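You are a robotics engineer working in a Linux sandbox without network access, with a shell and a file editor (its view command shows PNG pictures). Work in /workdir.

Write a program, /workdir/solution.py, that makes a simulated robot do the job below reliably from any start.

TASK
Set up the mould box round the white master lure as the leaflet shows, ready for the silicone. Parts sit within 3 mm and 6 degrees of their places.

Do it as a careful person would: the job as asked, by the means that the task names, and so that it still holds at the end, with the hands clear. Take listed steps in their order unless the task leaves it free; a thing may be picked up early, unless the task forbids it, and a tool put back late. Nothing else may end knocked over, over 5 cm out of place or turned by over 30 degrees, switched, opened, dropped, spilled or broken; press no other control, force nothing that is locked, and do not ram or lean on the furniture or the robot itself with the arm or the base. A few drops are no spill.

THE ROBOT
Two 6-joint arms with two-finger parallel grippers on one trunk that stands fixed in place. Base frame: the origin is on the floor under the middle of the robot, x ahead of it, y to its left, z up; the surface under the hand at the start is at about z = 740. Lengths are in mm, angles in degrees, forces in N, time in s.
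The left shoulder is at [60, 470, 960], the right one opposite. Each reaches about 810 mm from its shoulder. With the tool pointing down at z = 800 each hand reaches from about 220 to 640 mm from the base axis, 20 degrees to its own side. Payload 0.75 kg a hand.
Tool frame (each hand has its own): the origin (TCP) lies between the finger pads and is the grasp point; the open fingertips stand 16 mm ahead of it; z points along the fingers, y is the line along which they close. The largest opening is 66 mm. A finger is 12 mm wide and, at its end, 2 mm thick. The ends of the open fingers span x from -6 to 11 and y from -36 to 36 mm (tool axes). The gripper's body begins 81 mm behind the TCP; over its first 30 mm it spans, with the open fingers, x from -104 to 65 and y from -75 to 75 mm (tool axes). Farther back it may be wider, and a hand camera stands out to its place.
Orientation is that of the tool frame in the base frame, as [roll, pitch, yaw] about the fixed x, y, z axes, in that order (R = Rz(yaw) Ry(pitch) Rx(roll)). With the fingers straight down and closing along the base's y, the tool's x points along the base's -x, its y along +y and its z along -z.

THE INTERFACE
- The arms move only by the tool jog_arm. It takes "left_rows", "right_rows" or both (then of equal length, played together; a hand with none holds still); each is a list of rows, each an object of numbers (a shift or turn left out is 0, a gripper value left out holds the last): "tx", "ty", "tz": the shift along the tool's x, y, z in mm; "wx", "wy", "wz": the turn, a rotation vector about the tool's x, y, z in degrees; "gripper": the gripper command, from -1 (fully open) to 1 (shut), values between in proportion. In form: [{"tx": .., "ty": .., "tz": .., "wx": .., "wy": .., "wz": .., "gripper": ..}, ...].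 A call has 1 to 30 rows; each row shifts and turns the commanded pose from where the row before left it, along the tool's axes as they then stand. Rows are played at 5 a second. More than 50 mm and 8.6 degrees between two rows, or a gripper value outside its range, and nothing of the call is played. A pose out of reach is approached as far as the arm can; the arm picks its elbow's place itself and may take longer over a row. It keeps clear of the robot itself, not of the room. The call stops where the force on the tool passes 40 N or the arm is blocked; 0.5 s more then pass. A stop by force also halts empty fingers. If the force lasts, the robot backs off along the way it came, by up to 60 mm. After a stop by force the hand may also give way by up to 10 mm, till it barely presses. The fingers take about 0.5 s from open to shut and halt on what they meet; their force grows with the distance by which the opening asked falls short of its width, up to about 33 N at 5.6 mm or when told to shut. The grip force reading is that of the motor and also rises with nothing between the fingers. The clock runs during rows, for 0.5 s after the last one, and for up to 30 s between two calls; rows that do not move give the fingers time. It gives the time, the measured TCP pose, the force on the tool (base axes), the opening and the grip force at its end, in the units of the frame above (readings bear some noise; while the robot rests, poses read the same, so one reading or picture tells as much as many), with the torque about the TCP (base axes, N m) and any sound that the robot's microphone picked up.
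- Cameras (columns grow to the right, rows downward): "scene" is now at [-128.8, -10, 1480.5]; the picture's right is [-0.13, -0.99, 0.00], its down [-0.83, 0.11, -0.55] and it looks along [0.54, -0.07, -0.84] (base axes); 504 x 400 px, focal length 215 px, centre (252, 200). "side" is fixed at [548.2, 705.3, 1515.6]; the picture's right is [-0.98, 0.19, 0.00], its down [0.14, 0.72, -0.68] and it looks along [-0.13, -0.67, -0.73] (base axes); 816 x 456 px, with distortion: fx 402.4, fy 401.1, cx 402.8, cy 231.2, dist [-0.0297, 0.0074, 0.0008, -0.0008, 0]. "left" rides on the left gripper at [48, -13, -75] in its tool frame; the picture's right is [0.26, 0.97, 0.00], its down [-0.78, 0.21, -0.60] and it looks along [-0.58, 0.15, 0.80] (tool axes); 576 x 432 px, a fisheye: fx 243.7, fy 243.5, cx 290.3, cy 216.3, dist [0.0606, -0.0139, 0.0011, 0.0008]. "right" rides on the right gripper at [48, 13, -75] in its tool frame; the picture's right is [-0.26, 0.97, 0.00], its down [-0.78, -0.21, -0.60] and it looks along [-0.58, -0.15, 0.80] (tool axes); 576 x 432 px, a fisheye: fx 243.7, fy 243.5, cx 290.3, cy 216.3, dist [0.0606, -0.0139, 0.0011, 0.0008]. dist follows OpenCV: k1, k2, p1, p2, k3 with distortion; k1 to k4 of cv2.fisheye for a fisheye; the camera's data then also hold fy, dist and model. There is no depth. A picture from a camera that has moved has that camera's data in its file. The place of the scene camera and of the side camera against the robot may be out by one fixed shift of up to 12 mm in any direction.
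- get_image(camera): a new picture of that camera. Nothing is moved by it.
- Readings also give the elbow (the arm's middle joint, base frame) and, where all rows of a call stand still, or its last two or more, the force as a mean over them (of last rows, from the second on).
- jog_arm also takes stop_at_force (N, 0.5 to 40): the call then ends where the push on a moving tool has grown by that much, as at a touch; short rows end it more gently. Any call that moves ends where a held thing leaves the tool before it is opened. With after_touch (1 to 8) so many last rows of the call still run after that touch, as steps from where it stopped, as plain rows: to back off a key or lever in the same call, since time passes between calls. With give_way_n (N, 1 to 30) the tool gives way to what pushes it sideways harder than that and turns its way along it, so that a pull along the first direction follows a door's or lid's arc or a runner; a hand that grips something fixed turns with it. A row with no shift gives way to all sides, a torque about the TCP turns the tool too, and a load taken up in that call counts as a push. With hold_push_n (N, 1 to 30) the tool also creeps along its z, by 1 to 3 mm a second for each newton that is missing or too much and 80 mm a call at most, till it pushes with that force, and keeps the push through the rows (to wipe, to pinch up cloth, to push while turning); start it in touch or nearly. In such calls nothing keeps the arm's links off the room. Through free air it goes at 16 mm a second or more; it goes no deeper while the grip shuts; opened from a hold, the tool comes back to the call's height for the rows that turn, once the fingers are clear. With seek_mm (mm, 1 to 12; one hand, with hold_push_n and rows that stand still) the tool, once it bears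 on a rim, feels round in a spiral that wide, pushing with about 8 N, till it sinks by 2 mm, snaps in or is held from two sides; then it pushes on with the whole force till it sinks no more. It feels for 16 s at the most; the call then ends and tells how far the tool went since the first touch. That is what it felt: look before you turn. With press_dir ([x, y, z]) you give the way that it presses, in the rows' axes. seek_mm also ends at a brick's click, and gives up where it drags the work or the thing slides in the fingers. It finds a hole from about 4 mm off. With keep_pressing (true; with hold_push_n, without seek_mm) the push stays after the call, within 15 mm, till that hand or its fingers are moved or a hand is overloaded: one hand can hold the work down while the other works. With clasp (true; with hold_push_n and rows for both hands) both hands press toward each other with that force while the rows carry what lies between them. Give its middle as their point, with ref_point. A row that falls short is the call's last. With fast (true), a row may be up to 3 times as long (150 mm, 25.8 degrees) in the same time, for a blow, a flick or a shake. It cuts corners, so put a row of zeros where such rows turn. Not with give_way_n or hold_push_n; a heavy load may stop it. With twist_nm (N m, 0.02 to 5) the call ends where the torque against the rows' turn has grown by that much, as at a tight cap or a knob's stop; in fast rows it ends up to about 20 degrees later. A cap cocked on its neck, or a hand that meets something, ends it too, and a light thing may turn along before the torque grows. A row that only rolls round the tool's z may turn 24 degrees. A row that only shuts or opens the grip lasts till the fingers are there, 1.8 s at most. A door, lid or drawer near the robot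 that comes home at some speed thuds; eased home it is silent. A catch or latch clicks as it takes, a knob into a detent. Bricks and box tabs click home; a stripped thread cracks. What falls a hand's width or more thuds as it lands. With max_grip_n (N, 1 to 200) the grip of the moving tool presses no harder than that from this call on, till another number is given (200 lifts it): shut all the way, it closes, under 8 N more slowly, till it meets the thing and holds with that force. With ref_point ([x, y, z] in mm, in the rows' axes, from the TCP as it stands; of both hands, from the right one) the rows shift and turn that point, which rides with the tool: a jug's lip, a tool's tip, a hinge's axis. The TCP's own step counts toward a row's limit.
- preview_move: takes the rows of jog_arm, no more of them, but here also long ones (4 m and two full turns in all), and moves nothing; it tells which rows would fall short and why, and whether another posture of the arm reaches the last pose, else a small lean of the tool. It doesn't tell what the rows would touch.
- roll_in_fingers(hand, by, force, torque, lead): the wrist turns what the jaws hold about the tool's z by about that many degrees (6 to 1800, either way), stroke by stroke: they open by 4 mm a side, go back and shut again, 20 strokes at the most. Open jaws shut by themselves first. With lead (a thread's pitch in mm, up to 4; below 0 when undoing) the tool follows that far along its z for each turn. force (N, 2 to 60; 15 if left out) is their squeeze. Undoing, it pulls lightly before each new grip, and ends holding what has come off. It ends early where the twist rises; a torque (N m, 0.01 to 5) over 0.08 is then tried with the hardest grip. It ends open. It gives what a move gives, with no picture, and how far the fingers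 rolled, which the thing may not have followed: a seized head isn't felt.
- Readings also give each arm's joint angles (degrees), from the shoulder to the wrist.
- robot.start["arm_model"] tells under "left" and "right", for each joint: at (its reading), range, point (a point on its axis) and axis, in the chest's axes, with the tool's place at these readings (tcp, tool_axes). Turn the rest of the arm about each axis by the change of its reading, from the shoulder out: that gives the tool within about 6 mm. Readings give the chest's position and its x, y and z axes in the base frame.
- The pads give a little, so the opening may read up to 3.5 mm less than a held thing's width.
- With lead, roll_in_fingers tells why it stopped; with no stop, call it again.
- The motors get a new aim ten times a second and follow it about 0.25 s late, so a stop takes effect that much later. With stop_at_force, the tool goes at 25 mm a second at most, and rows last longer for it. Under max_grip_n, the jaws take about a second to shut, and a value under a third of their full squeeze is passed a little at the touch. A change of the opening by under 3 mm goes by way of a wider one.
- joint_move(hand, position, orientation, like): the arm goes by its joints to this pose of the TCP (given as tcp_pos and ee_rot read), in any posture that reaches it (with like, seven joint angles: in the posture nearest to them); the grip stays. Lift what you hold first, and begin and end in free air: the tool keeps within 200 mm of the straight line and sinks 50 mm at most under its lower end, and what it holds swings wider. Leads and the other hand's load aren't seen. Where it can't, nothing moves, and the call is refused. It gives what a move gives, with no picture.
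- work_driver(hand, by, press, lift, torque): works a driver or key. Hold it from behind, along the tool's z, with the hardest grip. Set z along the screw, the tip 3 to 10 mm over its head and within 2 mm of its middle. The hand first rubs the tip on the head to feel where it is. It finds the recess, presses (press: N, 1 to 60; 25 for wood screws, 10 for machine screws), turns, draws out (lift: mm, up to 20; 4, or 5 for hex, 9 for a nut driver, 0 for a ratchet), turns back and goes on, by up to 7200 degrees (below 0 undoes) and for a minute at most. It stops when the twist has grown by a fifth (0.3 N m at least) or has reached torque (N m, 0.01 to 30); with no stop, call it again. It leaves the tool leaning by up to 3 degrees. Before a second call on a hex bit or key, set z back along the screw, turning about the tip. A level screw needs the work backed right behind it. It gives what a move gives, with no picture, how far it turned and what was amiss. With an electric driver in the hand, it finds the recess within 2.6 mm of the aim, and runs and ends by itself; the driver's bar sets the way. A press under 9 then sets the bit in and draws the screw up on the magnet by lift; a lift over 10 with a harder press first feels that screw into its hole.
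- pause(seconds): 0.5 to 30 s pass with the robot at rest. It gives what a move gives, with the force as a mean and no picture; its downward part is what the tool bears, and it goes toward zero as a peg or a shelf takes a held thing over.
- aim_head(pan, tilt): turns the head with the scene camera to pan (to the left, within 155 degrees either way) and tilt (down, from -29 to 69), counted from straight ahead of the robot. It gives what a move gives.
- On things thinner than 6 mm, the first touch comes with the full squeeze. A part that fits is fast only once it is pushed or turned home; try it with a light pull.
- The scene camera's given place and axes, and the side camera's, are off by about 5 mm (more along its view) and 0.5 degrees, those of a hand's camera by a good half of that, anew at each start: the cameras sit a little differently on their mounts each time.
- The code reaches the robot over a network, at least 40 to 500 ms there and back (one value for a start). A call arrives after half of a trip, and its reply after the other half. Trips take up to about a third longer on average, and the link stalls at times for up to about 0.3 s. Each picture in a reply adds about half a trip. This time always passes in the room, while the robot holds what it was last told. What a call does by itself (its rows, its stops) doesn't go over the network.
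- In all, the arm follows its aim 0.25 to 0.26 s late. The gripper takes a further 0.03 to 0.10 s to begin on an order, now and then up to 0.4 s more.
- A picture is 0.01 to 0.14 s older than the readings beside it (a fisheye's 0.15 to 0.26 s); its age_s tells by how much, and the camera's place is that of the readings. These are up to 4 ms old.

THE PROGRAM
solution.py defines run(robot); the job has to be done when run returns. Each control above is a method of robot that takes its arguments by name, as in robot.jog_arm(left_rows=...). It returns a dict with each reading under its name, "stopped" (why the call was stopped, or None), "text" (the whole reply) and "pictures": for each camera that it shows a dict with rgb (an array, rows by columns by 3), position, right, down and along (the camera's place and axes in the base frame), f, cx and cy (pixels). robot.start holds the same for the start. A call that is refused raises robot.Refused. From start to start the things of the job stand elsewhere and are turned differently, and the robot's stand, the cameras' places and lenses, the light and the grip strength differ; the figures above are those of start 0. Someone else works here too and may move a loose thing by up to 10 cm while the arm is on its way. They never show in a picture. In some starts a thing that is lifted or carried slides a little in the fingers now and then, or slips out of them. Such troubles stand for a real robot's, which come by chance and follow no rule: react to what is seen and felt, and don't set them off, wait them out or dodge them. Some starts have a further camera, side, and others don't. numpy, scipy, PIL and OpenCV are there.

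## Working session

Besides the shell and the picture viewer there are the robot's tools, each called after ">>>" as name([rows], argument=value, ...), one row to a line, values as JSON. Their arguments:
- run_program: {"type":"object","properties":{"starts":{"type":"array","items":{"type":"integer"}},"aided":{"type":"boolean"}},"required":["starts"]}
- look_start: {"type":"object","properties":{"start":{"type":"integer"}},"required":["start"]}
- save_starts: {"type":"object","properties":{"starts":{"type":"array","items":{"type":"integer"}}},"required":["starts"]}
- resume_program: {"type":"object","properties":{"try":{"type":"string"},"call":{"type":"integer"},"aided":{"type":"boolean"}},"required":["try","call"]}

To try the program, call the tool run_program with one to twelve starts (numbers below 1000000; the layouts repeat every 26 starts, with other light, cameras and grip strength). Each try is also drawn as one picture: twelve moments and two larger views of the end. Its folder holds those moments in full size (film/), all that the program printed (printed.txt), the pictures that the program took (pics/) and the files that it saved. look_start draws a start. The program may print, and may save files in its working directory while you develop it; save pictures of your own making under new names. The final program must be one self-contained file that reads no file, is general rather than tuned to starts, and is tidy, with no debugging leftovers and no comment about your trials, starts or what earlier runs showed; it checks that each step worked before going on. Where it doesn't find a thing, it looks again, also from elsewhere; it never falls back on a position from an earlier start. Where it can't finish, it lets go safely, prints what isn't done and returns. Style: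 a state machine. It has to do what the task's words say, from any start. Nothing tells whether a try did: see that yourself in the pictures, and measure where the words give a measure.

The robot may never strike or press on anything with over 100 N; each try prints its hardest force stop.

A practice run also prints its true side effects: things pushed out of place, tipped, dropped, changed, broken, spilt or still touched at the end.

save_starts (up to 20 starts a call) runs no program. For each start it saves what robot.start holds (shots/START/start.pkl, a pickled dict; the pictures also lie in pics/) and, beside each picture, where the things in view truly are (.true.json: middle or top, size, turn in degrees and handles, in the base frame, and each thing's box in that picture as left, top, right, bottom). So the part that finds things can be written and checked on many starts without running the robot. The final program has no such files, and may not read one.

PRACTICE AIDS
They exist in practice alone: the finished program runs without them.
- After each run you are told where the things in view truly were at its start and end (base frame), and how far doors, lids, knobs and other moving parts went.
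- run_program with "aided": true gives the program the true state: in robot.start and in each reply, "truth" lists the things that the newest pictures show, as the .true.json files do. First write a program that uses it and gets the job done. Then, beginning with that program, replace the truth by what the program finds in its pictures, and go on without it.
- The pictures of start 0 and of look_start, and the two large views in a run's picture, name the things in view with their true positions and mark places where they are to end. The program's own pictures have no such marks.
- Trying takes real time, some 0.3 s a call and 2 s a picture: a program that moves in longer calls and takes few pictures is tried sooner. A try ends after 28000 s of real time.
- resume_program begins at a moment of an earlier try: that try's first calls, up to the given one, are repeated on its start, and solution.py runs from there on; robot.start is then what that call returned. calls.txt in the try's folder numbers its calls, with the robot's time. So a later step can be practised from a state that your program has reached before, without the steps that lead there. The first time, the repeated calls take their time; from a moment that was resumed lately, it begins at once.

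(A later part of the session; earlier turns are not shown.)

```bash
cd /workdir && cat parts/50_arm.py parts/55_calibration.py parts/25_parts.py
```

```text
# ---------------------------------------------------------------- one arm

ROW_KEYS = ('tx', 'ty', 'tz', 'wx', 'wy', 'wz')
SAG, SAG_PER_LOAD = np.array([0, .1, .27, 0, 0, 0]), np.array([0, .18, 0, 0, 0, 0])
FRICTION, FRICTION_PER_LOAD = np.array([.17, .3, .33, .18, .14, .15]), np.array([0, .13, 0, 0, 0, 0])
BACK_OFF = np.array([.25, .45, .5, .4, .4, .4])
HIGHEST_AIMS, LEAST_ELBOW = np.array([180, 69.8, 180, 180, 180, 180]), 15
FULLY_OPEN, FULL_FORCE = 66., 200


class Setback(Exception):
    """A step did not go as it should."""


def grip_command(opening):
    return float(np.clip(1 - 2 * opening / FULLY_OPEN, -1, 1))


def tool_jacobian(hand, q, point):
    """How a point riding on the tool (mm) and the tool's turn (degrees) follow the joints."""
    _, axes, points = links(hand, q)
    return np.vstack([np.radians(np.cross(axes, point - points)).T, axes.T])


class Arm:
    """An arm with its calibration, its hand camera and the allowance for its joints' friction."""

    def __init__(self, robot, hand):
        self.robot, self.hand = robot, hand
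        self.errors = np.zeros(15)
        self.read(robot.start)
        self.aim, self.sense, self.refused = self.joints.copy(), np.zeros(6), []
        self.sag, self.friction = SAG.copy(), FRICTION.copy()
        self.lens = View(robot.start['pictures'][hand])
        tool = forward(hand, self.joints)
        self.told_mount = pose(tool[:3, :3].T @ self.lens.pose[:3, :3], CAMERA_AT * (1, HANDS[hand], 1))
        self.told_shift = self.lens.eye - (tool @ self.told_mount)[:3, 3]
        self.home = inverse(hand, pose(ry(5) @ DOWN, (300, -470 * HANDS[hand], 960)))
        self.mount, self.tint = self.told_mount.copy(), np.zeros(3)
        self.part, self.width, self.hold, self.gripped = None, 0., None, None

    def read(self, reply):
        """Joint angles that agree best with both the joint and the pose readings."""
        hand = self.hand
        q = np.delete(np.array(reply[hand + '_joint angles'], float), 2)
        T, told = forward(hand, q), Rotation.from_euler('xyz', reply[hand + '_ee_rot'], degrees=True).as_matrix()
        miss = np.r_[reply[hand + '_tcp_pos'] - T[:3, 3], rotvec(told @ T[:3, :3].T)]
        J = tool_jacobian(hand, q, T[:3, 3])
        self.joints = q + np.linalg.solve(J.T @ J + np.eye(6), J.T @ miss)
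        self.opening, self.reply = reply[hand + '_opening'], reply

    def ends(self, errors):
        """The errors of the shoulder's place and of the tool's, as poses before and after the joints."""
        base = shift(shoulder(self.hand))
        return base @ step(errors[6:12]) @ inv(base), shift(errors[12:])

    def tool_at(self, q, errors=None):
        errors = self.errors if errors is None else errors
        before, after = self.ends(errors)
        return before @ forward(self.hand, q + errors[:6]) @ after

    def joints_for(self, T):
        before, after = self.ends(self.errors)
        return inverse(self.hand, inv(before) @ T @ inv(after)) - self.errors[:6]

    @property
    def tool(self):
        return self.tool_at(self.joints)

    @property
    def holding(self):
        return bool(self.part) and self.opening > max(self.width - 8, 1.5)

    def things(self):
        """Shape and pose of the hand and of what it holds."""
        tool = self.tool
        return [(HAND_BODY, tool), *finger_poses(tool, self.opening)] + ([(self.part.kind.shape, tool @ self.hold)] if self.part else [])

    def look(self):
        view = View(self.robot.get_image(camera=self.hand)['pictures'][self.hand])
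        q = inverse(self.hand, shift(-self.told_shift) @ view.pose @ inv(self.told_mount))
        self.joints = self.joints if np.abs(q - self.joints).max() > 3 else q
        view.arm, view.joints, view.opening = self, self.joints, self.opening
        return self.place_view(view)

    def place_view(self, view):
        view.mount, view.pose = self.mount, self.tool_at(view.joints) @ self.mount
        return view

    def imagine(self, tool):
        """A view that tells what the camera would take in with the open hand at that pose."""
        view = copy.copy(self.lens)
        view.arm, view.opening, view.mount, view.pose = self, FULLY_OPEN, self.mount, tool @ self.mount
        return view

    def play(self, aims, opening=None, **options):
        """Leads the joints' aims through the list; returns False if the robot broke the move off."""
        rows, q = [], self.aim
        for goal in np.minimum(aims, HIGHEST_AIMS):
            for count in itertools.count(1):
                tools = [forward(self.hand, q + (goal - q) * i / count) for i in range(count + 1)]
                steps = np.array([gap(a, b) for a, b in zip(tools, tools[1:])])
                if max(norm(steps[:, :3], axis=1).max() / 40, norm(steps[:, 3:], axis=1).max() / 8,
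                       np.abs(goal - q).max() / count / 9) < 1:
                    break
            rows += [dict(zip(ROW_KEYS, s.round(6).tolist())) for s in steps]
            q = goal
        if opening is not None:
            rows[0]['gripper'] = grip_command(opening)
        for first in range(0, len(rows), 30):
            reply = self.robot.jog_arm(**{self.hand + '_rows': rows[first:first + 30]}, **options)
            self.read(reply)
            if reply['stopped'] or 'short by' in reply['text']:
                self.aim, self.sense = self.joints.copy(), np.zeros(6)
                self.refused += [q] * (not reply['stopped'])
                return False
        self.aim = q
        return True

    def lag(self, q, sense):
        """How far the joints come to rest from their aims after moving in the given senses."""
        load = gravity_load(self.hand, q)[1]
        return self.sag + SAG_PER_LOAD * load - sense * (self.friction + FRICTION_PER_LOAD * load)

    def learn(self, miss):
        """Moves down teach the sag of all joints, moves up the shoulder's friction."""
        miss = np.clip(miss, -.8, .8)
        lesson = miss * (.25 + .6 * miss ** 2 / (miss ** 2 + .12))
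        if self.sense[1] < 0:
            lesson = lesson * np.eye(6)[1] / 2
            self.friction = np.clip(self.friction + lesson, FRICTION - .7, FRICTION + .7)
        self.sag = np.clip(self.sag + lesson, SAG - 1.2, SAG + 1.2)

    def follow(self, waypoints, rest=1, free=True, **options):
        """Takes the joints themselves through the waypoints, aiming past each by its friction."""
        if waypoints[-1][1] > HIGHEST_AIMS[1] + .8 or waypoints[-1][2] < LEAST_ELBOW:
            raise Setback('the place is out of reach')
        q, sense, aims = self.joints, self.sense, []
        moving = np.abs(np.array(waypoints) - q).max(0) > .07
        for goal in waypoints:
            turned = np.where(np.abs(goal - q) > .02, np.sign(goal - q), sense) * moving
            if np.abs(self.lag(q, turned) - self.lag(q, sense)).max() > .5:
                aims.append(q - self.lag(q, turned * .85))
            aims.append(goal - self.lag(goal, turned))
            q, sense = goal, turned
        done = self.play(aims + aims[-1:] * rest, **options)
        if done:
            self.sense = sense
            self.learn(free * moving * (aims[-1] < HIGHEST_AIMS) * (self.joints - q))
        return done

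    def poise(self, tool, **options):
        """Comes to rest at a pose with each joint last turning as it will on the way down from there."""
        goal = self.joints_for(tool)
        back = goal - np.where(self.joints_for(shift(0, 0, -5) @ tool) - goal < -.02, -1, 1) * BACK_OFF
        return self.follow([back, back, goal], **options)

    def slide(self, tool, **options):
        """Takes the tool straight to a pose."""
        start = self.tool
        way = gap(start, tool)
        count = 1 + int(max(norm(way[:3]) / 12, norm(way[3:]) / 6))
        return self.follow([self.joints_for(start @ step(way * (i + 1) / count)) for i in range(count)], **options)

    def grip(self, opening, force=FULL_FORCE):
        if abs(opening - self.opening) > 1.5:
            self.play([self.aim] * 3, opening, max_grip_n=force)

    def settle(self, q):
        """Goes by the joints to a posture, after which the aim is known again."""
        T = forward(self.hand, q)
        self.read(self.robot.joint_move(hand=self.hand, position=T[:3, 3].tolist(), like=np.insert(q, 2, 0).tolist(),
                                        orientation=Rotation.from_matrix(T[:3, :3]).as_euler('xyz', degrees=True).tolist()))
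        self.aim, self.sense = q.copy(), np.zeros(6)


# ---------------------------------------------------------------- calibration

def calibrate_mount(arm, views):
    """Finds where the camera sits on the hand from the open fingers that it sees."""
    fixed = [copy.copy(view) for view in views]
    for view in fixed:
        view.arm, view.pose = None, arm.told_mount
    spread = spread_about(np.eye(4), arm.told_mount, (2.5, 2.5, 2.5, .15, .15, .2))
    match = locate(finger_outline(views[0].opening), np.eye(4), fixed, spread, tries=3)
    if match.score > .6:
        arm.mount = inv(match.pose) @ arm.told_mount


class Calibration:
    """Adjusts the arms' errors and the places of flat landmarks together, to fit all sightings of them."""

    ARM_PRIOR = np.repeat([3, 3, 1.5, .3, .5], 3)
    LANDMARK_PRIOR = np.array([25, 25, 8.])
    NOISE = np.diag([.4, .4, .4, .1, .1, .1]) ** 2

    def __init__(self, arms, landmarks):
        self.arms, self.landmarks, self.sightings = list(arms), dict(landmarks), []
        self.prior = np.r_[np.tile(self.ARM_PRIOR, 2), np.tile(self.LANDMARK_PRIOR, len(landmarks))]
        self.values, self.covariance, self.support = np.zeros(len(self.prior)), np.diag(self.prior ** 2), 0.
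        self.adopt()

    def adopt(self):
        for i, arm in enumerate(self.arms):
            arm.errors = self.values[15 * i:15 * i + 15]

    def columns(self, name):
        first = 30 + 3 * list(self.landmarks).index(name)
        return slice(first, first + 3)

    def pose_of(self, name):
        x, y, yaw = self.values[self.columns(name)]
        return nudge(self.landmarks[name], np.array([x, y, 0, 0, 0, yaw]))

    def slopes(self, arm, joints, name):
        """How the landmark seems to step aside, in its own axes, with each of the unknowns."""
        T, J, first = self.pose_of(name), np.zeros((6, len(self.values))), 15 * self.arms.index(arm)
        J[:, first:first + 6] = tool_jacobian(arm.hand, joints + arm.errors[:6], T[:3, 3])
        J[:, first + 6:first + 12] = np.eye(6)
        J[:3, first + 9:first + 12] = np.radians(np.cross(np.eye(3), T[:3, 3] - shoulder(arm.hand))).T
        J[:3, first + 12:first + 15] = arm.tool_at(joints)[:3, :3]
        J[:, self.columns(name)] = -np.eye(6)[:, [0, 1, 5]]
        return np.kron(np.eye(2), T[:3, :3].T) @ J

    def spread(self, view, name):
        J = self.slopes(view.arm, view.joints, name)
        return np.linalg.cholesky(J @ self.covariance @ J.T + 4 * self.NOISE)

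    def add(self, view, name, match):
        doubt = 2 * np.linalg.inv(match.information + 1e-4 * np.eye(6)) + self.NOISE
        self.sightings.append((view.arm, view.joints, name, inv(view.tool) @ match.pose, np.linalg.inv(doubt)))
        for _ in range(3):
            self.adjust()

    def adjust(self):
        H, slope = np.diag(self.prior ** -2), self.values / self.prior ** 2
        for arm, joints, name, seen, weight in self.sightings:
            miss, J = gap(self.pose_of(name), arm.tool_at(joints) @ seen), self.slopes(arm, joints, name)
            weight = weight / np.sqrt(1 + miss @ weight @ miss / 12)
            H, slope = H + J.T @ weight @ J, slope + J.T @ weight @ miss
        self.covariance = np.linalg.inv(H)
        self.values = self.values - self.covariance @ slope
        self.adopt()

    def sight(self, view, name):
        """Looks for a landmark in a view and learns from it if it is plainly there."""
        walls = [(KINDS[kind].shape, self.pose_of('walls board') @ T) for kind, T in RACK]
        match = locate(LANDMARKS[name], self.pose_of(name), [view.arm.place_view(view)], self.spread(view, name), walls, tries=2)
        plain = match.count > 80 and match.score > .55
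        if plain:
            self.add(view, name, match)
            self.support += match.count * (match.score - .5)
        return plain

    def take_in(self, views):
        """Learns from the views, beginning with those that show the most of a landmark from the nearest."""
        def share(pair):
            view, name = pair
            T = self.pose_of(name)
            seen = Edges(view.arm.place_view(view), LANDMARKS[name], T, most=2000).count / len(LANDMARKS[name].creases)
            return seen / norm(view.eye - T[:3, 3]) * (2 if name == 'plate' else 1) * (seen > .2)

        pairs = sorted(filter(share, itertools.product(views, LANDMARKS)), key=share, reverse=True)
        for _ in range(2):
            pairs = [pair for pair in pairs if not self.sight(*pair)]
        return self


# ---------------------------------------------------------------- the parts, each about its own middle

TABLE, BOARD = 740., 749.
PLATE_TOP, RECESS_DEPTH, SOCKET_DEPTH = 11.25, 2.3, 11.
SOCKETS = [(x, y) for x in (103, -103) for y in (32, -32)]
BED_TOP, HOLE_DEPTH, POCKET_DEPTH, LURE_RISE = 8., 8.5, 6., 1.1
BED_RISE = 2 * BED_TOP - RECESS_DEPTH
HOLES = [(x, y) for x in (-79, 66.2) for y in (19, -19)]
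CAVITY_X = [-84.5, -83, -80, -76, -70, -62, -54, -45, -35, -25, -12, 0, 15, 30, 45, 58, 62, 65]
CAVITY_LEFT = [1.2, 3.5, 7.2, 9.9, 12.3, 14.7, 16.6, 18.6, 20.6, 21.2, 20.1, 18.4, 15.2, 11.8, 8.5, 5.5, 4.2, 1.8]
CAVITY_RIGHT = [-.8, -2.8, -5.5, -7.8, -11, -14.4, -16.4, -17.1, -17.5, -17.6, -17.2, -16.8, -14.6, -12, -9.6, -7.1, -5.4, -2.4]
# The lure's cross-sections: x, the middle in y, half the width, half the height.
LURE_SECTIONS = np.array([
    [-74.4, -73, -70, -65, -58, -48, -36, -22, -8, 8, 25, 42, 56, 65.7, 71.1, 74],
    [-1.8, -1.4, -.8, -.7, -1.3, -1.8, -1, .1, -.1, -.8, -1.7, -2.4, -2.6, -2.5, -2.2, -1.9],
    [1, 2.9, 5.8, 8.7, 11.7, 14.8, 16.8, 18.4, 18, 16.7, 13.2, 9.5, 7.3, 5.5, 4.1, 1.3],
    [1, 2.5, 4.2, 5.7, 7, 8.2, 8.8, 9.4, 9.1, 8.4, 7.1, 5.5, 4.2, 3.2, 2.2, .7]])


def plate_shape():
    top, floor = PLATE_TOP, PLATE_TOP - RECESS_DEPTH
    solids = [block((-135, 135), (-60, 60), (-top, top - SOCKET_DEPTH)), block((-92.5, 92.5), (-29.5, 29.5), (0, floor)),
              block((-100.5, 100.5), (-21.5, 21.5), (0, floor))]
    creases = [prism(rectangle(135, 60), -top, top, 4)]
    for s in (1, -1):
        solids += [block((-135, 135), (s * 42.5, s * 60), (0, top)), block((s * 113.5, s * 135), (-60, 60), (0, top)),
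                   block((-92.5, 92.5), (s * 29.5, s * 60), (0, top)), block((s * 100.5, s * 135), (-21.5, 21.5), (0, top))]
        for a, b, inward in (((-90, 29.5), (90, 29.5), -Y), ((100.5, -20), (100.5, 20), -X)):
            a, b = s * np.array(a), s * np.array(b)
            creases += [crease((*a, floor), (*b, floor), s * inward, s * inward, 4),
                        crease((*a, top), (*b, top), -s * inward, -s * inward, 4)]
    for x, y in SOCKETS:
        edge = rim(rectangle(10.5, 10.5, (x, y))[::-1], top)
        creases.append(edge[(np.abs(edge[:, 0]) > 100.5) | (np.abs(edge[:, 1]) > 29.5)])
    return Shape(solids, creases)


def bed_shape():
    corner = [(100, 21), (92.1, 21), (92.1, 29)]
    half = [(x, -y) for x, y in corner[::-1]] + corner
    cavity = list(zip(CAVITY_X, CAVITY_LEFT)) + list(zip(CAVITY_X, CAVITY_RIGHT))[::-1]
    pocket = [(69.2, 4.7), (98.5, 10.6), (98.5, -10.6), (69.2, -4.7)]
    holes = [cavity, pocket] + [circle(5, at)[::-1] for at in HOLES]
    return Shape([block((-100, 100), (-21, 21), (-8, 8)), block((-92.1, 92.1), (-29, 29), (-8, 8))],
                 [prism(half + [(-x, -y) for x, y in half], -8, 8, 3)] + [rim(np.array(h), BED_TOP, Z, 3) for h in holes])


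def lure_shape():
    """The lure as it lies on level ground, its tail a little down."""
    x, a = np.r_[-74.4, -74, np.arange(-73, 74, 2), 73.7, 74], np.arange(24) * np.pi / 12
    middle, width, height = (np.interp(x, LURE_SECTIONS[0], row)[:, None] for row in LURE_SECTIONS[1:])
    bulge = 1 + .07 * np.sin(2 * a) ** 2
    rings = np.stack([x[:, None] + 0 * a, middle + width * np.cos(a) * bulge, height * np.sin(a) * bulge], -1) @ ry(2).T
    return Shape([Solid(rings[i:j:4, ::3].reshape(-1, 3) * (1, .92, .92)) for i, j in ((1, 46), (45, 78))],
                 skin=[skin_of(rings)])


def wedge_shape():
    points = np.array([(x, side * y, z - 9.5) for side in (1, -1) for x, y, z in (
        (-14.2, 3.8, 0), (14, 10.1, 0), (-14.2, 3.8, 9.9), (14, 10.1, 12.4), (-13.1, 2.8, 14.4), (12.3, 8, 18.8))])
    return Shape([Solid(points)], [polyhedron(points)])


def peg_shape():
    def ring(radius, z):
        return np.c_[circle(radius), np.full(16, z)]
    shoulder_rim = rim(circle(4.45), 8.6)
    shoulder_rim[:, 6:9] = unit(shoulder_rim[:, 9:] + .7 * Z)
    return Shape([Solid(np.vstack([ring(4.1, -10.5), ring(4.4, 8.6), ring(2.7, 10.7)]))],
                 [rim(circle(4.15), -10.5, -Z), shoulder_rim, rim(circle(2.7), 10.7)],
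                 [skin_of(np.array([ring(4.1 + .25 * k, -10 + 18 * k) for k in np.linspace(0, 1, 13)]))])


def post_shape():
    side = [(9.85, -9.85), (9.85, -3.2), (5.4, -3.2), (5.4, 3.2), (9.85, 3.2)]
    outline = [(rz(90 * k) @ (x, y, 0))[:2] for k in range(4) for x, y in side]
    bars = [block((s * 3.2, s * 9.85), (t * 3.2, t * 9.85), (-31, 31)) for s in (1, -1) for t in (1, -1)]
    return Shape([block((-5.4, 5.4), (-5.4, 5.4), (-31, 31))] + bars, [rounded(prism(outline, -31, 31, 1.5, 4), .2)])


def wall_shape(half):
    points = np.array([(s * x, t * y, z) for s in (1, -1) for t in (1, -1) for z in (25, -25)
                       for x, y in ((half - 1.3, 2.3), (half, 1.3))])
    return Shape([Solid(points)], [rounded(polyhedron(points, 2.5), .17)])


def board_shape(fittings):
    """A wooden board, its top at z = 0, with blocks (x, y, half length, half width, height) on it."""
    boxes = [((0, 0, 145, 120), -9, 0)] + [(f[:4], 0, f[4]) for f in fittings]
    return Shape([block((x - a, x + a), (y - b, y + b), (low, high)) for (x, y, a, b), low, high in boxes],
                 [prism(rectangle(a, b, (x, y)), low, high, 4) for (x, y, a, b), low, high in boxes])


PLATE, BED = plate_shape(), bed_shape()
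LURE, WEDGE, PEG, POST = lure_shape(), wedge_shape(), peg_shape(), post_shape()
LONG_WALL, SHORT_WALL = wall_shape(97.1), wall_shape(26.1)
PARTS_BOARD = board_shape([(100, 0, 15, 90, 7)])
WALLS_BOARD = board_shape([(-85, 0, 21, 105, 7)] + [(x + side * 7, end * y, 4, 15, 12) for side in (1, -1) for end in (1, -1)
                                                    for x, y in ((-15, 55), (50, 60), (115, 60))])
LANDMARKS = {'plate': PLATE, 'parts board': PARTS_BOARD, 'walls board': WALLS_BOARD}
RACK = [(kind, pose(rz(-90), (x, y, 28))) for kind, x, y in (
    ('short wall', -15, 55), ('short wall', -15, -55), ('long wall', 50, 0), ('long wall', 115, 0))]
```

```bash
cd /workdir && cat parts/60_planner.py parts/90_dev.py
```

```text
# ---------------------------------------------------------------- planning

CRUISE = 835.
EXTRA_LEG = 5.
TAKING, LEAVING = (16, 10, 6), (10, 7, 4.5)


class Stop(collections.namedtuple('Stop', 'arm pose grip askew width opening')):
    """A part's pose with the grip on it and the step by which the open fingers are askew to that."""

    @property
    def tool(self):
        return self.pose @ self.grip @ at_tip(self.askew)


def drawn_back(arm, tools):
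    """The two poses by which a hand leaves a meeting with the other: back along its fingers, then off to its own side."""
    back = tools @ shift(0, 0, -RISE)
    return back, shift(0, -80 * HANDS[arm.hand], 0) @ back


def awkwardness(arm, tools, slack=0.):
    q, room = arm.joints_for(tools), from_robot(tools)
    allowed = np.all([room > 3] + [np.abs(q - refused).max(-1) > 10 for refused in arm.refused], 0)
    return np.where(allowed, strain(q, slack) + 3 * ramp(-room, -20, -3), np.inf)


def posture_costs(arm, kind, tools, widths, floor):
    """What speaks against each tool pose, apart from the things round it."""
    low = np.array([(x, s * y, z, r) for s in (1, -1) for x, y, z, r in (
        (-1.2, 2, 16, 0), (9, 2, 16, 0), (17.5, 30, -51, 10), (-27, 9, -57, 0))] + [(50, 0, -88, 18), (-88, 0, -108, 18)])
    above = (tools[..., 2, :3] @ low[:, :3].T + tools[..., 2, 3:] - low[:, 3]).min(-1) - np.abs(tools[..., 2, 1]) * widths / 2 - floor
    lean = np.degrees(np.arccos(np.clip(-tools[..., 2, 2], -1, 1)))
    pitched = at_tip(np.r_[0, 0, 0, 0, -kind.pitch, 0])
    awkward = np.maximum(awkwardness(arm, tools), awkwardness(arm, shift(0, 0, kind.rise) @ tools @ pitched, 5))
    return np.where(above > -.6, awkward + (lean / 40) ** 2, np.inf)


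def elbow_room(obstacles, arm, tool, width, margins):
    """The best opening with which to come down to, or go up from, a grip, and the cost of its tightness."""
    way = [shift(0, 0, z) @ tool for z in (0, 6, 14, 28, RISE)]
    body = obstacles.from_body(arm.hand, way[::2])
    if body < 3:
        return width, np.inf
    closed, options = obstacles.from_fingers(way[:1], width), []
    for margin in margins:
        opening = min(FULLY_OPEN, width + margin)
        room = min(closed, obstacles.from_fingers(way, opening))
        options.append(((max(4 - room, 0) / 2.2) ** 2 + (margins[0] - margin) / 8 if room > -.7 else np.inf, opening))
        if room >= min(4, closed):
            break
    cost, opening = min(options)
    return opening, cost + (max(14 - body, 0) / 7) ** 2


class Station:
    """Poses at which a part may be taken or left, with the cost of each arm, symmetry and grip there."""

    def __init__(self, kind, poses, arms, obstacles, margins, held=None, skews=None):
        self.kind, self.poses, self.arms, self.obstacles, self.margins = kind, np.array(poses), arms, obstacles, margins
        self.lift = shift(0, 0, kind.drop * (margins is LEAVING))
        self.grips, self.widths = (kind.grips, kind.widths) if held is None else (held.grip[None], np.array([held.width]))
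        self.skews = np.zeros((len(poses), 3)) if skews is None else np.array(skews)
        holds = kind.symmetries[:, None] @ self.grips @ shift(TIP)
        self.costs = np.zeros((len(arms), len(poses), *holds.shape[:2]), np.float32)
        for some in (slice(first, first + 40) for first in range(0, len(poses), 40)):
            floors = (self.poses[some, 2, :3] @ kind.cloud.T + self.poses[some, 2, 3:]).min(1)[:, None, None]
            tips = self.lift @ self.poses[some, None, None] @ holds
            tips[..., :3, :3] = np.array([rot(w) for w in self.skews[some]])[:, None, None] @ tips[..., :3, :3]
            for a, arm in enumerate(arms):
                self.costs[a, some] = posture_costs(arm, kind, tips @ shift(-TIP), self.widths, floors)
        self.costs += (norm(self.skews, axis=1) / 7 + 3 * self.skews.any(1))[:, None, None]
        self.best, self.stops = self.costs.min(2), {}

    def stop(self, a, k, g):
        """The stop for these choices; None if it had yet to be checked for room, which may have changed its cost."""
        s = self.costs[a, k, :, g].argmin()
        if (a, k, s, g) in self.stops:
            return self.stops[a, k, s, g]
        T, skew = self.poses[k] @ self.kind.symmetries[s], np.radians(norm(self.skews[k]))
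        width = self.widths[g] / np.cos(skew) + 10 * np.tan(skew)
        stop = Stop(self.arms[a], T, self.grips[g], np.r_[0, 0, 0, self.skews[k] @ (T @ self.grips[g])[:3, :3]], self.widths[g], None)
        opening, cost = elbow_room(self.obstacles, stop.arm, self.lift @ stop.tool, width, self.margins)
        self.stops[a, k, s, g] = stop._replace(opening=opening)
        self.costs[a, k, s, g] += cost if opening > width + 3 else np.inf
        self.best[a, k, g] = self.costs[a, k, :, g].min()
        return None

    def cheapest(self):
        while self.best.size and np.isfinite(self.best.min()):
            found = self.stop(*np.unravel_index(self.best.argmin(), self.best.shape))
            if found:
                return found
        return None

    def options(self, arm):
        """The cost and the best stop for each grip that the arm can use here."""
        a, found = self.arms.index(arm), []
        for g, grip_cost in enumerate(self.kind.grip_costs):
            stop = None
            while not stop and np.isfinite(self.best[a, :, g].min()):
                stop = self.stop(a, self.best[a, :, g].argmin(), g)
            found += [(self.best[a, :, g].min() + grip_cost, stop)] * bool(stop)
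        return found


def taking_station(scene, arms, part, but=()):
    kind, lying = part.kind, abs(part.pose[2, 2]) < .5
    skews = [Z * skew for skew in kind.skews if lying or kind.name != 'post' or abs(skew) < 20]
    skews += [part.pose[:3, 0] * roll for roll in kind.rolls[1:]]
    return Station(kind, [part.pose] * len(skews), arms, Obstacles(scene.things([part, *but])), TAKING, skews=skews)


def free_spots(scene, part, count=1200):
    """Poses on bare, level ground in which the part stands upright, or lies as it does now."""
    kind, ground, found = part.kind, Obstacles(scene.things([part])), []
    for R in [np.eye(3)] + [part.pose[:3, :3]] * int(abs(part.pose[2, 2]) < .5):
        cloud = kind.cloud @ R.T
        foot = np.vstack([cloud[:, :2] + 14 * unit(cloud[:, :2]), cloud[::3, :2], cloud[::3, :2] / 2, (0, 0)])
        xy = np.r_[RNG.uniform((260, -200), (600, 200), (3 * count, 2)), RNG.uniform((260, -520), (660, 460), (2 * count, 2))]
        spots = np.array([pose(rz(RNG.uniform(0, 360)), (x, y, 0)) for x, y in RNG.permutation(xy)])
        points = (foot @ spots[:, :2, :2].transpose(0, 2, 1) + spots[:, None, :2, 3]).reshape(-1, 2)
        floors = ground.floor(points).reshape(len(spots), -1)
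        level = (np.ptp(floors, axis=1) < .5) & np.isin(floors[:, 0].round(), (TABLE, BOARD))
        for other in (other for other in scene.parts if other is not part):
            at = np.einsum('nij,ni->nj', spots[:, :2, :2], other.pose[:2, 3] - spots[:, :2, 3])
            level &= (np.abs(at) > np.abs(cloud[:, :2]).max(0) + 24).any(1)
        spots[:, 2, 3] = floors[:, 0] - cloud[:, 2].min()
        found += list(spots[level][:max(150, 2 * count * 105 // (len(kind.symmetries) * len(kind.grips)))] @ pose(R))
    return found


def cheapest_chain(start, seat, spots=None):
    """The cost and the stops of the best way to the seat, by up to two spots where the part is set down between."""
    grip_costs = start.kind.grip_costs
    while True:
        held, rested = [start.best.min(1) + grip_costs], []
        for _ in range(2 if spots and len(spots.poses) else 0):
            rested.append((held[-1][:, None] + spots.best).min((0, 2)) + EXTRA_LEG)
            held.append((rested[-1][:, None] + spots.best).min(1) + grip_costs)
        totals = np.array(held) + seat.best.min(1)
        if not np.isfinite(totals.min()):
            return np.inf, []
        legs, a, g = np.unravel_index(totals.argmin(), totals.shape)
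        chain = [(seat, a, seat.best[a, :, g].argmin(), g)]
        for leg in reversed(range(legs)):
            k = (rested[leg] + spots.best[a, :, g]).argmin()
            chain.append((spots, a, k, g))
            a, g = np.unravel_index((held[leg] + spots.best[:, k]).argmin(), held[leg].shape)
            chain.append((spots, a, k, g))
        chain.append((start, a, start.best[a, :, g].argmin(), g))
        stops = [station.stop(a, k, g) for station, a, k, g in reversed(chain)]
        if all(stops):
            return totals.min(), stops


def pairing_costs(kind, gives, takes):
    """The cost of each grip of one hand with each symmetry and grip of the other; infinite where the hands would meet."""
    def balls(stops, symmetries):
        sets = [(stop.grip, hand_balls(stop.width + 12)) for _, stop in stops]
        return np.array([[apply(S @ grip, b[:, :3]) for grip, b in sets] for S in symmetries], np.float32)

    radii, theirs = hand_balls(0)[:, 3], balls(takes, kind.symmetries)
    room = np.array([(cdist(theirs.reshape(-1, 3), own) - radii).min(1).reshape(theirs.shape[:3]) - radii
                     for own in balls(gives, [np.eye(4)])[0]]).min(3)
    costs = np.array([cost for cost, _ in gives])[:, None, None] + [cost for cost, _ in takes]
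    return np.where(room > 3, costs + 2 * ramp(-room, -20, -3), np.inf)


def meeting_poses(grips, count=300):
    """Poses in the air for a part with the left and the right hand on it, each wrist toward its own side."""
    left, right = (apply(grip, (0, 0, -WRIST_TO_TCP)) for grip in grips)
    across = unit(left - right)
    up = unit(np.cross(np.cross(across, left + right), across))
    R = Rotation.from_rotvec(RNG.normal(size=(count, 3)) * (20, 25, 25), degrees=True).as_matrix()
    poses = np.tile(np.eye(4), (count, 1, 1))
    poses[:, :3, :3] = R @ np.array([np.cross(across, up), across, up])
    poses[:, :3, 3] = RNG.uniform((330, -100, 860), (500, 100, 980), (count, 3))
    return poses


def plan_hand_over(scene, part, gives, taker, seat):
    """How the part is best passed to the other hand: the cost, the giver's choice, and both hands' stops in the air."""
    kind, giver = part.kind, gives[0][1].arm
    takes = seat.options(taker)
    if not takes and seat.options(giver):
        relays = [(cost, Stop(taker, None, grip, None, width, None)) for cost, grip, width in zip(kind.grip_costs, kind.grips, kind.widths)]
        takes = [(cost + EXTRA_LEG, stop) for cost, (_, stop) in zip(pairing_costs(kind, relays, seat.options(giver)).min((1, 2)), relays)]
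    best, obstacles = (np.inf, None, None, None), Obstacles(scene.things([part]))
    costs = pairing_costs(kind, gives, takes) if takes else np.zeros(0)
    for flat in np.argsort(costs, axis=None)[:400]:
        i, s, j = np.unravel_index(flat, costs.shape)
        if not costs[i, s, j] < best[0] - 1:
            break
        give, take, S = gives[i][1], takes[j][1], kind.symmetries[s]
        grips = {giver: give.grip, taker: S @ take.grip}
        poses = meeting_poses([grips[arm] for arm in seat.arms])
        awkward = sum(awkwardness(arm, tools) / 3 for arm, grip in grips.items() for tools in (poses @ grip, *drawn_back(arm, poses @ grip)))
        awkward[(poses[:, 2, :3] @ kind.cloud.T).min(1) + poses[:, 2, 3] < CRUISE] = np.inf
        T, cost = poses[awkward.argmin()], costs[i, s, j] + awkward.min()
        if cost < best[0] and min(obstacles.from_body(arm.hand, [T @ grip]) for arm, grip in grips.items()) > 20:
            best = cost, give, *(Stop(arm, at, stop.grip, np.zeros(6), stop.width, min(FULLY_OPEN, stop.width + 14))
                                 for arm, at, stop in ((giver, T, give), (taker, T @ S, take)))
    return best


Errand = collections.namedtuple('Errand', 'part place take spot passed')


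def plan_detour(scene, arms, part, place, start, seat, limit):
    """A way for a part that no hand takes straight to its seat at less than the limit: by the table or from hand to hand."""
    if not part.kind.wall:
        spots = Station(part.kind, free_spots(scene, part), arms, start.obstacles, TAKING[:2])
        stops = cheapest_chain(start, seat, spots)[1]
        if stops:
            return Errand(part, place, stops[0], stops[1].pose if len(stops) > 2 else None, False)
    ways = [plan_hand_over(scene, part, start.options(giver), taker, seat) for giver, taker in (arms, arms[::-1]) if start.options(giver)]
    cost, take, _, _ = min(ways, key=lambda way: way[0], default=(np.inf,) * 4)
    return Errand(part, place, take, None, True) if cost + EXTRA_LEG < limit else None


def plan(scene, arms, parts, places):
    """Shares out the parts among the places; gives the errand to do first."""
    starts = [taking_station(scene, arms, part) for part in parts]
    around = Obstacles(scene.things(parts if len(parts) == 1 else ()))
    seats = [Station(place.kind, scene.seats(place), arms, around, LEAVING) for place in places]
    chains = [[cheapest_chain(start, seat) for seat in seats] for start in starts]
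    costs = np.array([[min(cost, 2 * EXTRA_LEG + 4) for cost, _ in row] for row in chains])
    for i, j in sorted(zip(*linear_sum_assignment(costs)), key=lambda pair: -costs[pair]):
        cost, stops = chains[i][j]
        errand = cost > EXTRA_LEG + 1 and plan_detour(scene, arms, parts[i], places[j], starts[i], seats[j], cost)
        if errand or stops:
            return errand or Errand(parts[i], places[j], stops[0], None, False)
    return None


def plan_clearing(scene, arms, part):
    """A loose neighbour that keeps the hands from a part, with the errand that takes it well out of the way."""
    loose = sorted((other for other in scene.parts if not other.place), key=lambda other: norm(other.pose[:3, 3] - part.pose[:3, 3]))
    for other in loose[1:4] * (not taking_station(scene, arms, part).cheapest()):
        if taking_station(scene, arms, part, [other]).cheapest():
            busy = np.array([thing.pose[:3, 3] for thing in scene.parts])
            spots = sorted(free_spots(scene, other), key=lambda T: -norm(busy - T[:3, 3], axis=1).min())
            start = taking_station(scene, arms, other)
            stops = cheapest_chain(start, Station(other.kind, spots[:len(spots) // 3], arms, start.obstacles, TAKING[:2]))[1]
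            if stops:
                return Errand(other, None, stops[0], stops[1].pose, False)
    return None


def carried_points(arm):
    tips = [TIP + (x, y, 0) for x in (-5, 5) for y in (-35, 35)]
    return np.vstack([tips, apply(arm.hold, arm.part.kind.cloud)]) if arm.part else np.array(tips)


def raised(arm, q, height):
    """The posture straight above q in which all that the hand carries is at least so high."""
    T = arm.tool_at(q)
    lift = height - apply(T, carried_points(arm))[:, 2].min()
    if lift < 3:
        return q
    q = arm.joints_for(shift(0, 0, lift) @ T)
    stretch = max(24 - q[2], 0)
    return np.clip(q + stretch * np.array([0, -.5, 1, 0, -.5, 0]), (-170, -90, 0, -170, 14, -172), (170, 90, 160, 170, 112, 172))


def way_room(obstacles, arm, postures):
    """The least distance from anything that the hand keeps on its way through the postures."""
    tools = [arm.tool_at(a + (b - a) * share) for a, b in zip(postures, postures[1:])
             for share in np.linspace(0, 1, 2 + int(np.abs(b - a).max() / 2.5))]
    carried = obstacles.distance(np.vstack([apply(T, carried_points(arm)) for T in tools])).min()
    return min(carried, obstacles.from_fingers(tools, arm.opening), obstacles.from_body(arm.hand, tools), from_robot(np.array(tools)).min() + 18)


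def route(things, arm, goal):
    """Joint waypoints that lead over all the things to the goal."""
    obstacles, ways = Obstacles(things), []
    ends = min(way_room(obstacles, arm, [q, q]) for q in (arm.joints, goal))
    far = norm(arm.tool_at(goal)[:3, 3] - arm.tool[:3, 3]) > 40 or np.abs(goal - arm.joints).max() > 12
    for detour, height in itertools.product((0, .5, 1), (0, CRUISE, CRUISE + 40, CRUISE + 90)[int(far):]):
        first, last = raised(arm, arm.joints, height), raised(arm, goal, height)
        middle = raised(arm, (first + last) / 2 * (1 - detour) + detour * np.r_[(first + last)[0] / 2, arm.home[1:3], (first + last)[3:] / 2], height)
        way = [first, *[middle] * (detour > 0), last, last, goal]
        room = way_room(obstacles, arm, [arm.joints] + way)
        crossing = way_room(obstacles, arm, way[:-1])
        if room > min(8, ends - 1.5) and crossing > (18 if far else min(8, ends - 1.5)):
            return way
        ways.append((min(room + 8, crossing), way))
    room, way = max(ways, key=lambda option: option[0])
    if room < 4:
        raise Setback('there is no clear way for the arm')
    return way


def viewpoint(scene, arms, points, distances, but=()):
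    """The arm and posture that show the most of the points, from the nearest."""
    options = []
    for arm in arms:
        leans = RNG.normal(size=(500, 2)) * 20
        R = Rotation.from_rotvec(np.c_[leans, np.zeros(500)], degrees=True) * Rotation.from_rotvec(RNG.uniform(-180, 180, (500, 1)) * Z, degrees=True)
        tools = np.tile(np.eye(4), (500, 1, 1))
        tools[:, :3, :3] = R.as_matrix() @ DOWN
        ahead = np.c_[np.full(500, 30), np.zeros(500), RNG.uniform(*distances, 500) - 75]
        tools[:, :3, 3] = RNG.choice(points, 500) - np.einsum('nij,nj->ni', tools[:, :3, :3], ahead)
        costs = awkwardness(arm, tools)
        options += [(arm, tools[i], costs[i]) for i in np.flatnonzero(costs < 2)[:120]]

    def gain(option, blockers=()):
        arm, tool, cost = option
        view = arm.imagine(tool)
        near = np.minimum(1.2 * distances[0] / norm(points - view.eye, axis=1), 1) ** 2
        return (view.sees(points, blockers, 2) * near).sum() / (1 + .15 * cost)

    obstacles = Obstacles(scene.things())
    clear = (o for o in sorted(options, key=gain, reverse=True)
             if min(obstacles.from_fingers([o[1]], FULLY_OPEN), obstacles.from_body(o[0].hand, [o[1]])) > 20)
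    best = max(itertools.islice(clear, 12), key=lambda o: gain(o, scene.things(but)), default=None)
    return best and best[:2]




# ================================================================ DEV ONLY
import resource, pickle, time, os, sys, traceback
np.set_printoptions(suppress=True, linewidth=220, precision=1, floatmode='fixed')
DEV = dict(limit=1500, skip=())
_LOG, _EV, _S = open('log.txt', 'w', buffering=1), [], dict(clock=0, truth=[], calls=0, pics=0, job=None, t0=time.time())
_NAMES = {'parting bed': 'bed', 'master lure': 'lure', 'sprue wedge': 'wedge', 'brass key peg': 'peg', 'grooved corner post': 'post',
          'long mould wall': 'long wall', 'short mould wall': 'short wall', 'mould plate': 'plate'}
_SH = {id(k.shape): n for n, k in KINDS.items()} | {id(s): n for n, s in LANDMARKS.items()} | {id(ROOM): 'room', id(LEAFLET): 'leaflet'}
def _note(*a): print('%6.1f c%d' % (_S['clock'], _S['calls']), *a, file=_LOG)
class _Stop(Exception): pass
class _Proxy:
    def __init__(s, r): s.r, s.start, s.Refused = r, r.start, r.Refused
    def __getattr__(s, n):
        def call(**k):
            if _S['clock'] > DEV['limit']: raise _Stop()
            r = getattr(s.r, n)(**k); _S['calls'] += 1; _S['clock'] = r.get('clock', _S['clock']); _S['truth'] = r.get('truth') or _S['truth']
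            if n == 'get_image': _S['pics'] += 1
            if r.get('stopped') or 'seek_mm' in k or 'short by' in r['text'] or 'heard' in r['text'] or 'sound' in r['text']:
                _note('   !', n, r.get('stopped'), ' / '.join(l for l in r['text'].split('\n') if not l.startswith(('left_', 'right_', 'chest', 'head', 'clock', 'truth')))[:420])
            _EV.append(('call', _S['calls'], n, {a: b for a, b in k.items() if 'rows' not in a}, {a: b for a, b in r.items() if a not in ('pictures', 'text', 'truth')}))
            return r
        return call
def _true(name, T):
    c = [t for t in _S['truth'] if _NAMES.get(t['name']) == name]
    return min(c, key=lambda t: norm(T[:3, 3] - t['centre'])) if c else None
def _rel(name, T):
    """truth of a part against its seat, in the true plate's frame"""
    t, p, P = _true(name, T), _true('plate', T), _S['job'].scene.fixtures['plate'][1]
    if not t or not p: return 'T?'
    return 'TRUE %s t%d' % (np.array(t['centre']) - p['centre'] - (T[:3, 3] - P[:3, 3]), t['tilt'])
_look = Arm.look
def _look2(s):
    v = _look(s); v.n = _S['pics']; v.call = _S['calls']
    _EV.append(('view', v.n, s.hand, v.joints, v.opening, v.pose.copy(), s.mount, s.tint, cv2.imencode('.jpg', v.rgb, [1, 96])[1], (v.focal, v.centre, v.dist), _S['truth'])); return v
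Arm.look = _look2
_locate = locate
def locate(shape, T, views, spread, blockers=(), tries=1):
    m = _locate(shape, T, views, spread, blockers, tries)
    if len(views) == 1 and hasattr(views[0], 'n'): name = 'assembly' if shape is _S.get('assembly') else _SH.get(id(shape)); _EV.append(('match', views[0].n, name, T, m.pose, m.score, m.count, views[0].pose.copy(), spread)); _S['m', name] = m
    return m
def _wrap(name, after):
    f = getattr(Job, name)
    def g(s, *a, **k):
        _S['job'] = s
        try: r = f(s, *a, **k)
        except Setback as e:
            if name.upper() in State.__members__: _note(name.upper(), 'SETBACK', e, 'p%d' % _S['pics'])
            raise
        after(s, r); return r
    setattr(Job, name, g)
def _sc(n): m = _S.get(('m', n)); return '%.2f/%d' % (m.score, m.count) if m else '-'
def _survey(s, r):
    _note('SURVEY', 'p%d' % _S['pics'], len(s.calibration.sightings), 'sightings', s.calibration.values[:30], 'real %.0f' % (time.time() - _S['t0']), os.cpu_count())
    for n, (_, T) in s.scene.fixtures.items(): _note('  ', n, T[:3, 3], '%.1f' % heading(T[:, 0]))
    _note('  ', *['%s %s t%.0f;' % (p.kind.name, p.pose[:3, 3].round().astype(int), angle(p.pose[:3, 2], Z)) for p in s.scene.parts])
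    _EV.append(('scene', {n: T for n, (_, T) in s.scene.fixtures.items()}, [(p.kind.name, p.pose) for p in s.scene.parts], s.calibration.values))
    s.scene.steps = [st for st in s.scene.steps if st[0].kind.name not in DEV['skip']]
def _stop(x): return '%s tilt%.0f%s o%.0f%s' % (x.arm.hand[0], angle(x.tool[:3, 2], -Z) * np.sign(-x.tool[2, 0]), ' SKEW%s' % x.askew[3:] if x.askew.any() else '', x.opening, apply(x.grip, TIP).round().astype(int))
def _choose(s, r):
    if r is State.APPROACH: _note('CHOOSE', s.part.kind.name, s.part.pose[:3, 3], '->', s.place and s.place.poses[0][:2, 3], _stop(s.take), 'SPOT %s' % s.spot[:3, 3] if s.spot is not None else '', 'PASS' * s.passed, 'cpu %.0f' % time.process_time())
def _hold(s): return gap(shift(TIP), s.arm.hold @ s.take.grip @ shift(TIP))
def _approach(s, r):
    t = _true(s.part.kind.name, s.part.pose); _note('APPROACH', r.name, 'p%d' % _S['pics'], _sc(s.part.kind.name), s.part.pose[:3, 3], t and t['centre'])
_wrap('survey', _survey); _wrap('choose', _choose); _wrap('approach', _approach)
_fit_hold = Job.fit_hold
def _fit_hold2(s, view, hold, sigmas, tries=2):
    m = _fit_hold(s, view, hold, sigmas, tries); _S['firm' if sigmas is FIRM else 'slid'] = '%.2f/%d' % (m.score, m.count); return m
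Job.fit_hold = _fit_hold2
_check_hold = Job.check_hold
def _check_hold2(s, view):
    g = s.arm.gripped; _check_hold(s, view)
    _S['hold'] = 'hold %s %s %s%s o%.1f' % (_hold(s), _S['firm'], _S['slid'], ' SLID' * (g is not s.arm.gripped), s.arm.opening)
    if sys._getframe(1).f_code.co_name in ('sink', 'hand_over', 'set_down'): _note('    look p%d' % _S['pics'], _S['hold'], *([_now(s)] if sys._getframe(1).f_code.co_name == 'sink' else []))
Job.check_hold = _check_hold2
_wrap('grasp', lambda s, r: _note('GRASP', 'p%d' % _S['pics'], _S['hold'], 'F', s.arm.reply[s.arm.hand + '_grasp_force']))
def _seat(s): return s.scene.base_of(s.place) @ s.seat_pose
def _now(s): return '%s %s' % (gap(s.drift @ _seat(s), s.arm.tool @ s.arm.hold), _rel(s.part.kind.name, _seat(s)))
_wrap('hover', lambda s, r: _note('    hover', -s.offset(s.drift @ _seat(s))))
_wrap('sink', lambda s, r: _note('    sink ', -s.offset(s.drift @ _seat(s)), 'F', s.arm.reply[s.arm.hand + '_wrist_force']))
_wrap('observe_seat', lambda s, r: _note('  obs p%d' % _S['pics'], -s.offset(r), _sc('assembly'), _S['hold'], _rel(s.part.kind.name, _seat(s))))
for _n in ('search', 'seat', 'set_down', 'inspect', 'recover', 'finish', 'hand_over', 'align'): _wrap(_n, lambda s, r, n=_n: n == 'seat' or _note(n.upper(), r and r.name, 'p%d' % _S['pics']))
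_wrap('carry', lambda s, r: r is State.SEAT or _note('CARRY', r.name, _stop(s.leave), s.leave.pose[:3, 3], _stop(s.take) if r is State.HAND_OVER else ''))
_wrap('check', lambda s, r: _note('CHECK', s.part.kind.name, r.name, 'p%d' % _S['pics'], _sc(s.part.kind.name), _rel(s.part.kind.name, s.part.pose)))
_assembly = Scene.assembly
def _assembly2(s):
    shape, parts = _assembly(s); _S['assembly'] = shape; return shape, parts
Scene.assembly = _assembly2
_judge = Job.judge
def _judge2(s, part, views):
    m, ok = _judge(s, part, views); off = misfit(part.kind, m.pose, part.pose)
    if not ok or sys._getframe(1).f_code.co_name == 'check': _note('  judge', part.kind.name, ok, '%.2f/%d' % (m.score, m.count), -off, np.array(foot_moves(part.kind, part.pose, off)), _sc('assembly'), _rel(part.kind.name, part.pose))
    return m, ok
Job.judge = _judge2
_slide = Job.slide
def _slide2(s, tool, **k):
    _slide(s, tool, **k); who = sys._getframe(1).f_code.co_name
    if who in ('tuck_in', 'feed_in'): _note('    ' + who[:4], gap(s.drift @ _seat(s), s.arm.tool @ s.arm.hold), 'F', s.arm.reply[s.arm.hand + '_wrist_force'], 'o', s.arm.opening, s.arm.reply[s.arm.hand + '_grasp_force'])
Job.slide = _slide2
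_follow = Arm.follow
def _follow2(s, waypoints, rest=1, free=True, **k):
    q0, sag, fr, s0 = s.joints, s.sag, s.friction, s.sense; r = _follow(s, waypoints, rest, free, **k)
    _EV.append(('follow', _S['calls'], s.hand, q0, waypoints[-1], s.aim, s.joints, s0, s.sense, sag, fr, free, r, sys._getframe(1).f_code.co_name)); return r
Arm.follow = _follow2
def run(robot):
    try: Job(_Proxy(robot)).run()
    except _Stop: _note('TIME UP')
    except Exception: _note(traceback.format_exc()); print(traceback.format_exc()[-150:])
    finally:
        pickle.dump(_EV, open('ev.pkl', 'wb')); j = _S['job']
        print('placed', sum(p.part is not None for p in j.scene.places), 'clock', _S['clock'], 'real %.0f cpu %.0f' % (time.time() - _S['t0'], time.process_time()), 'pics', _S['pics'], 'MB', resource.getrusage(0).ru_maxrss // 1024)
```

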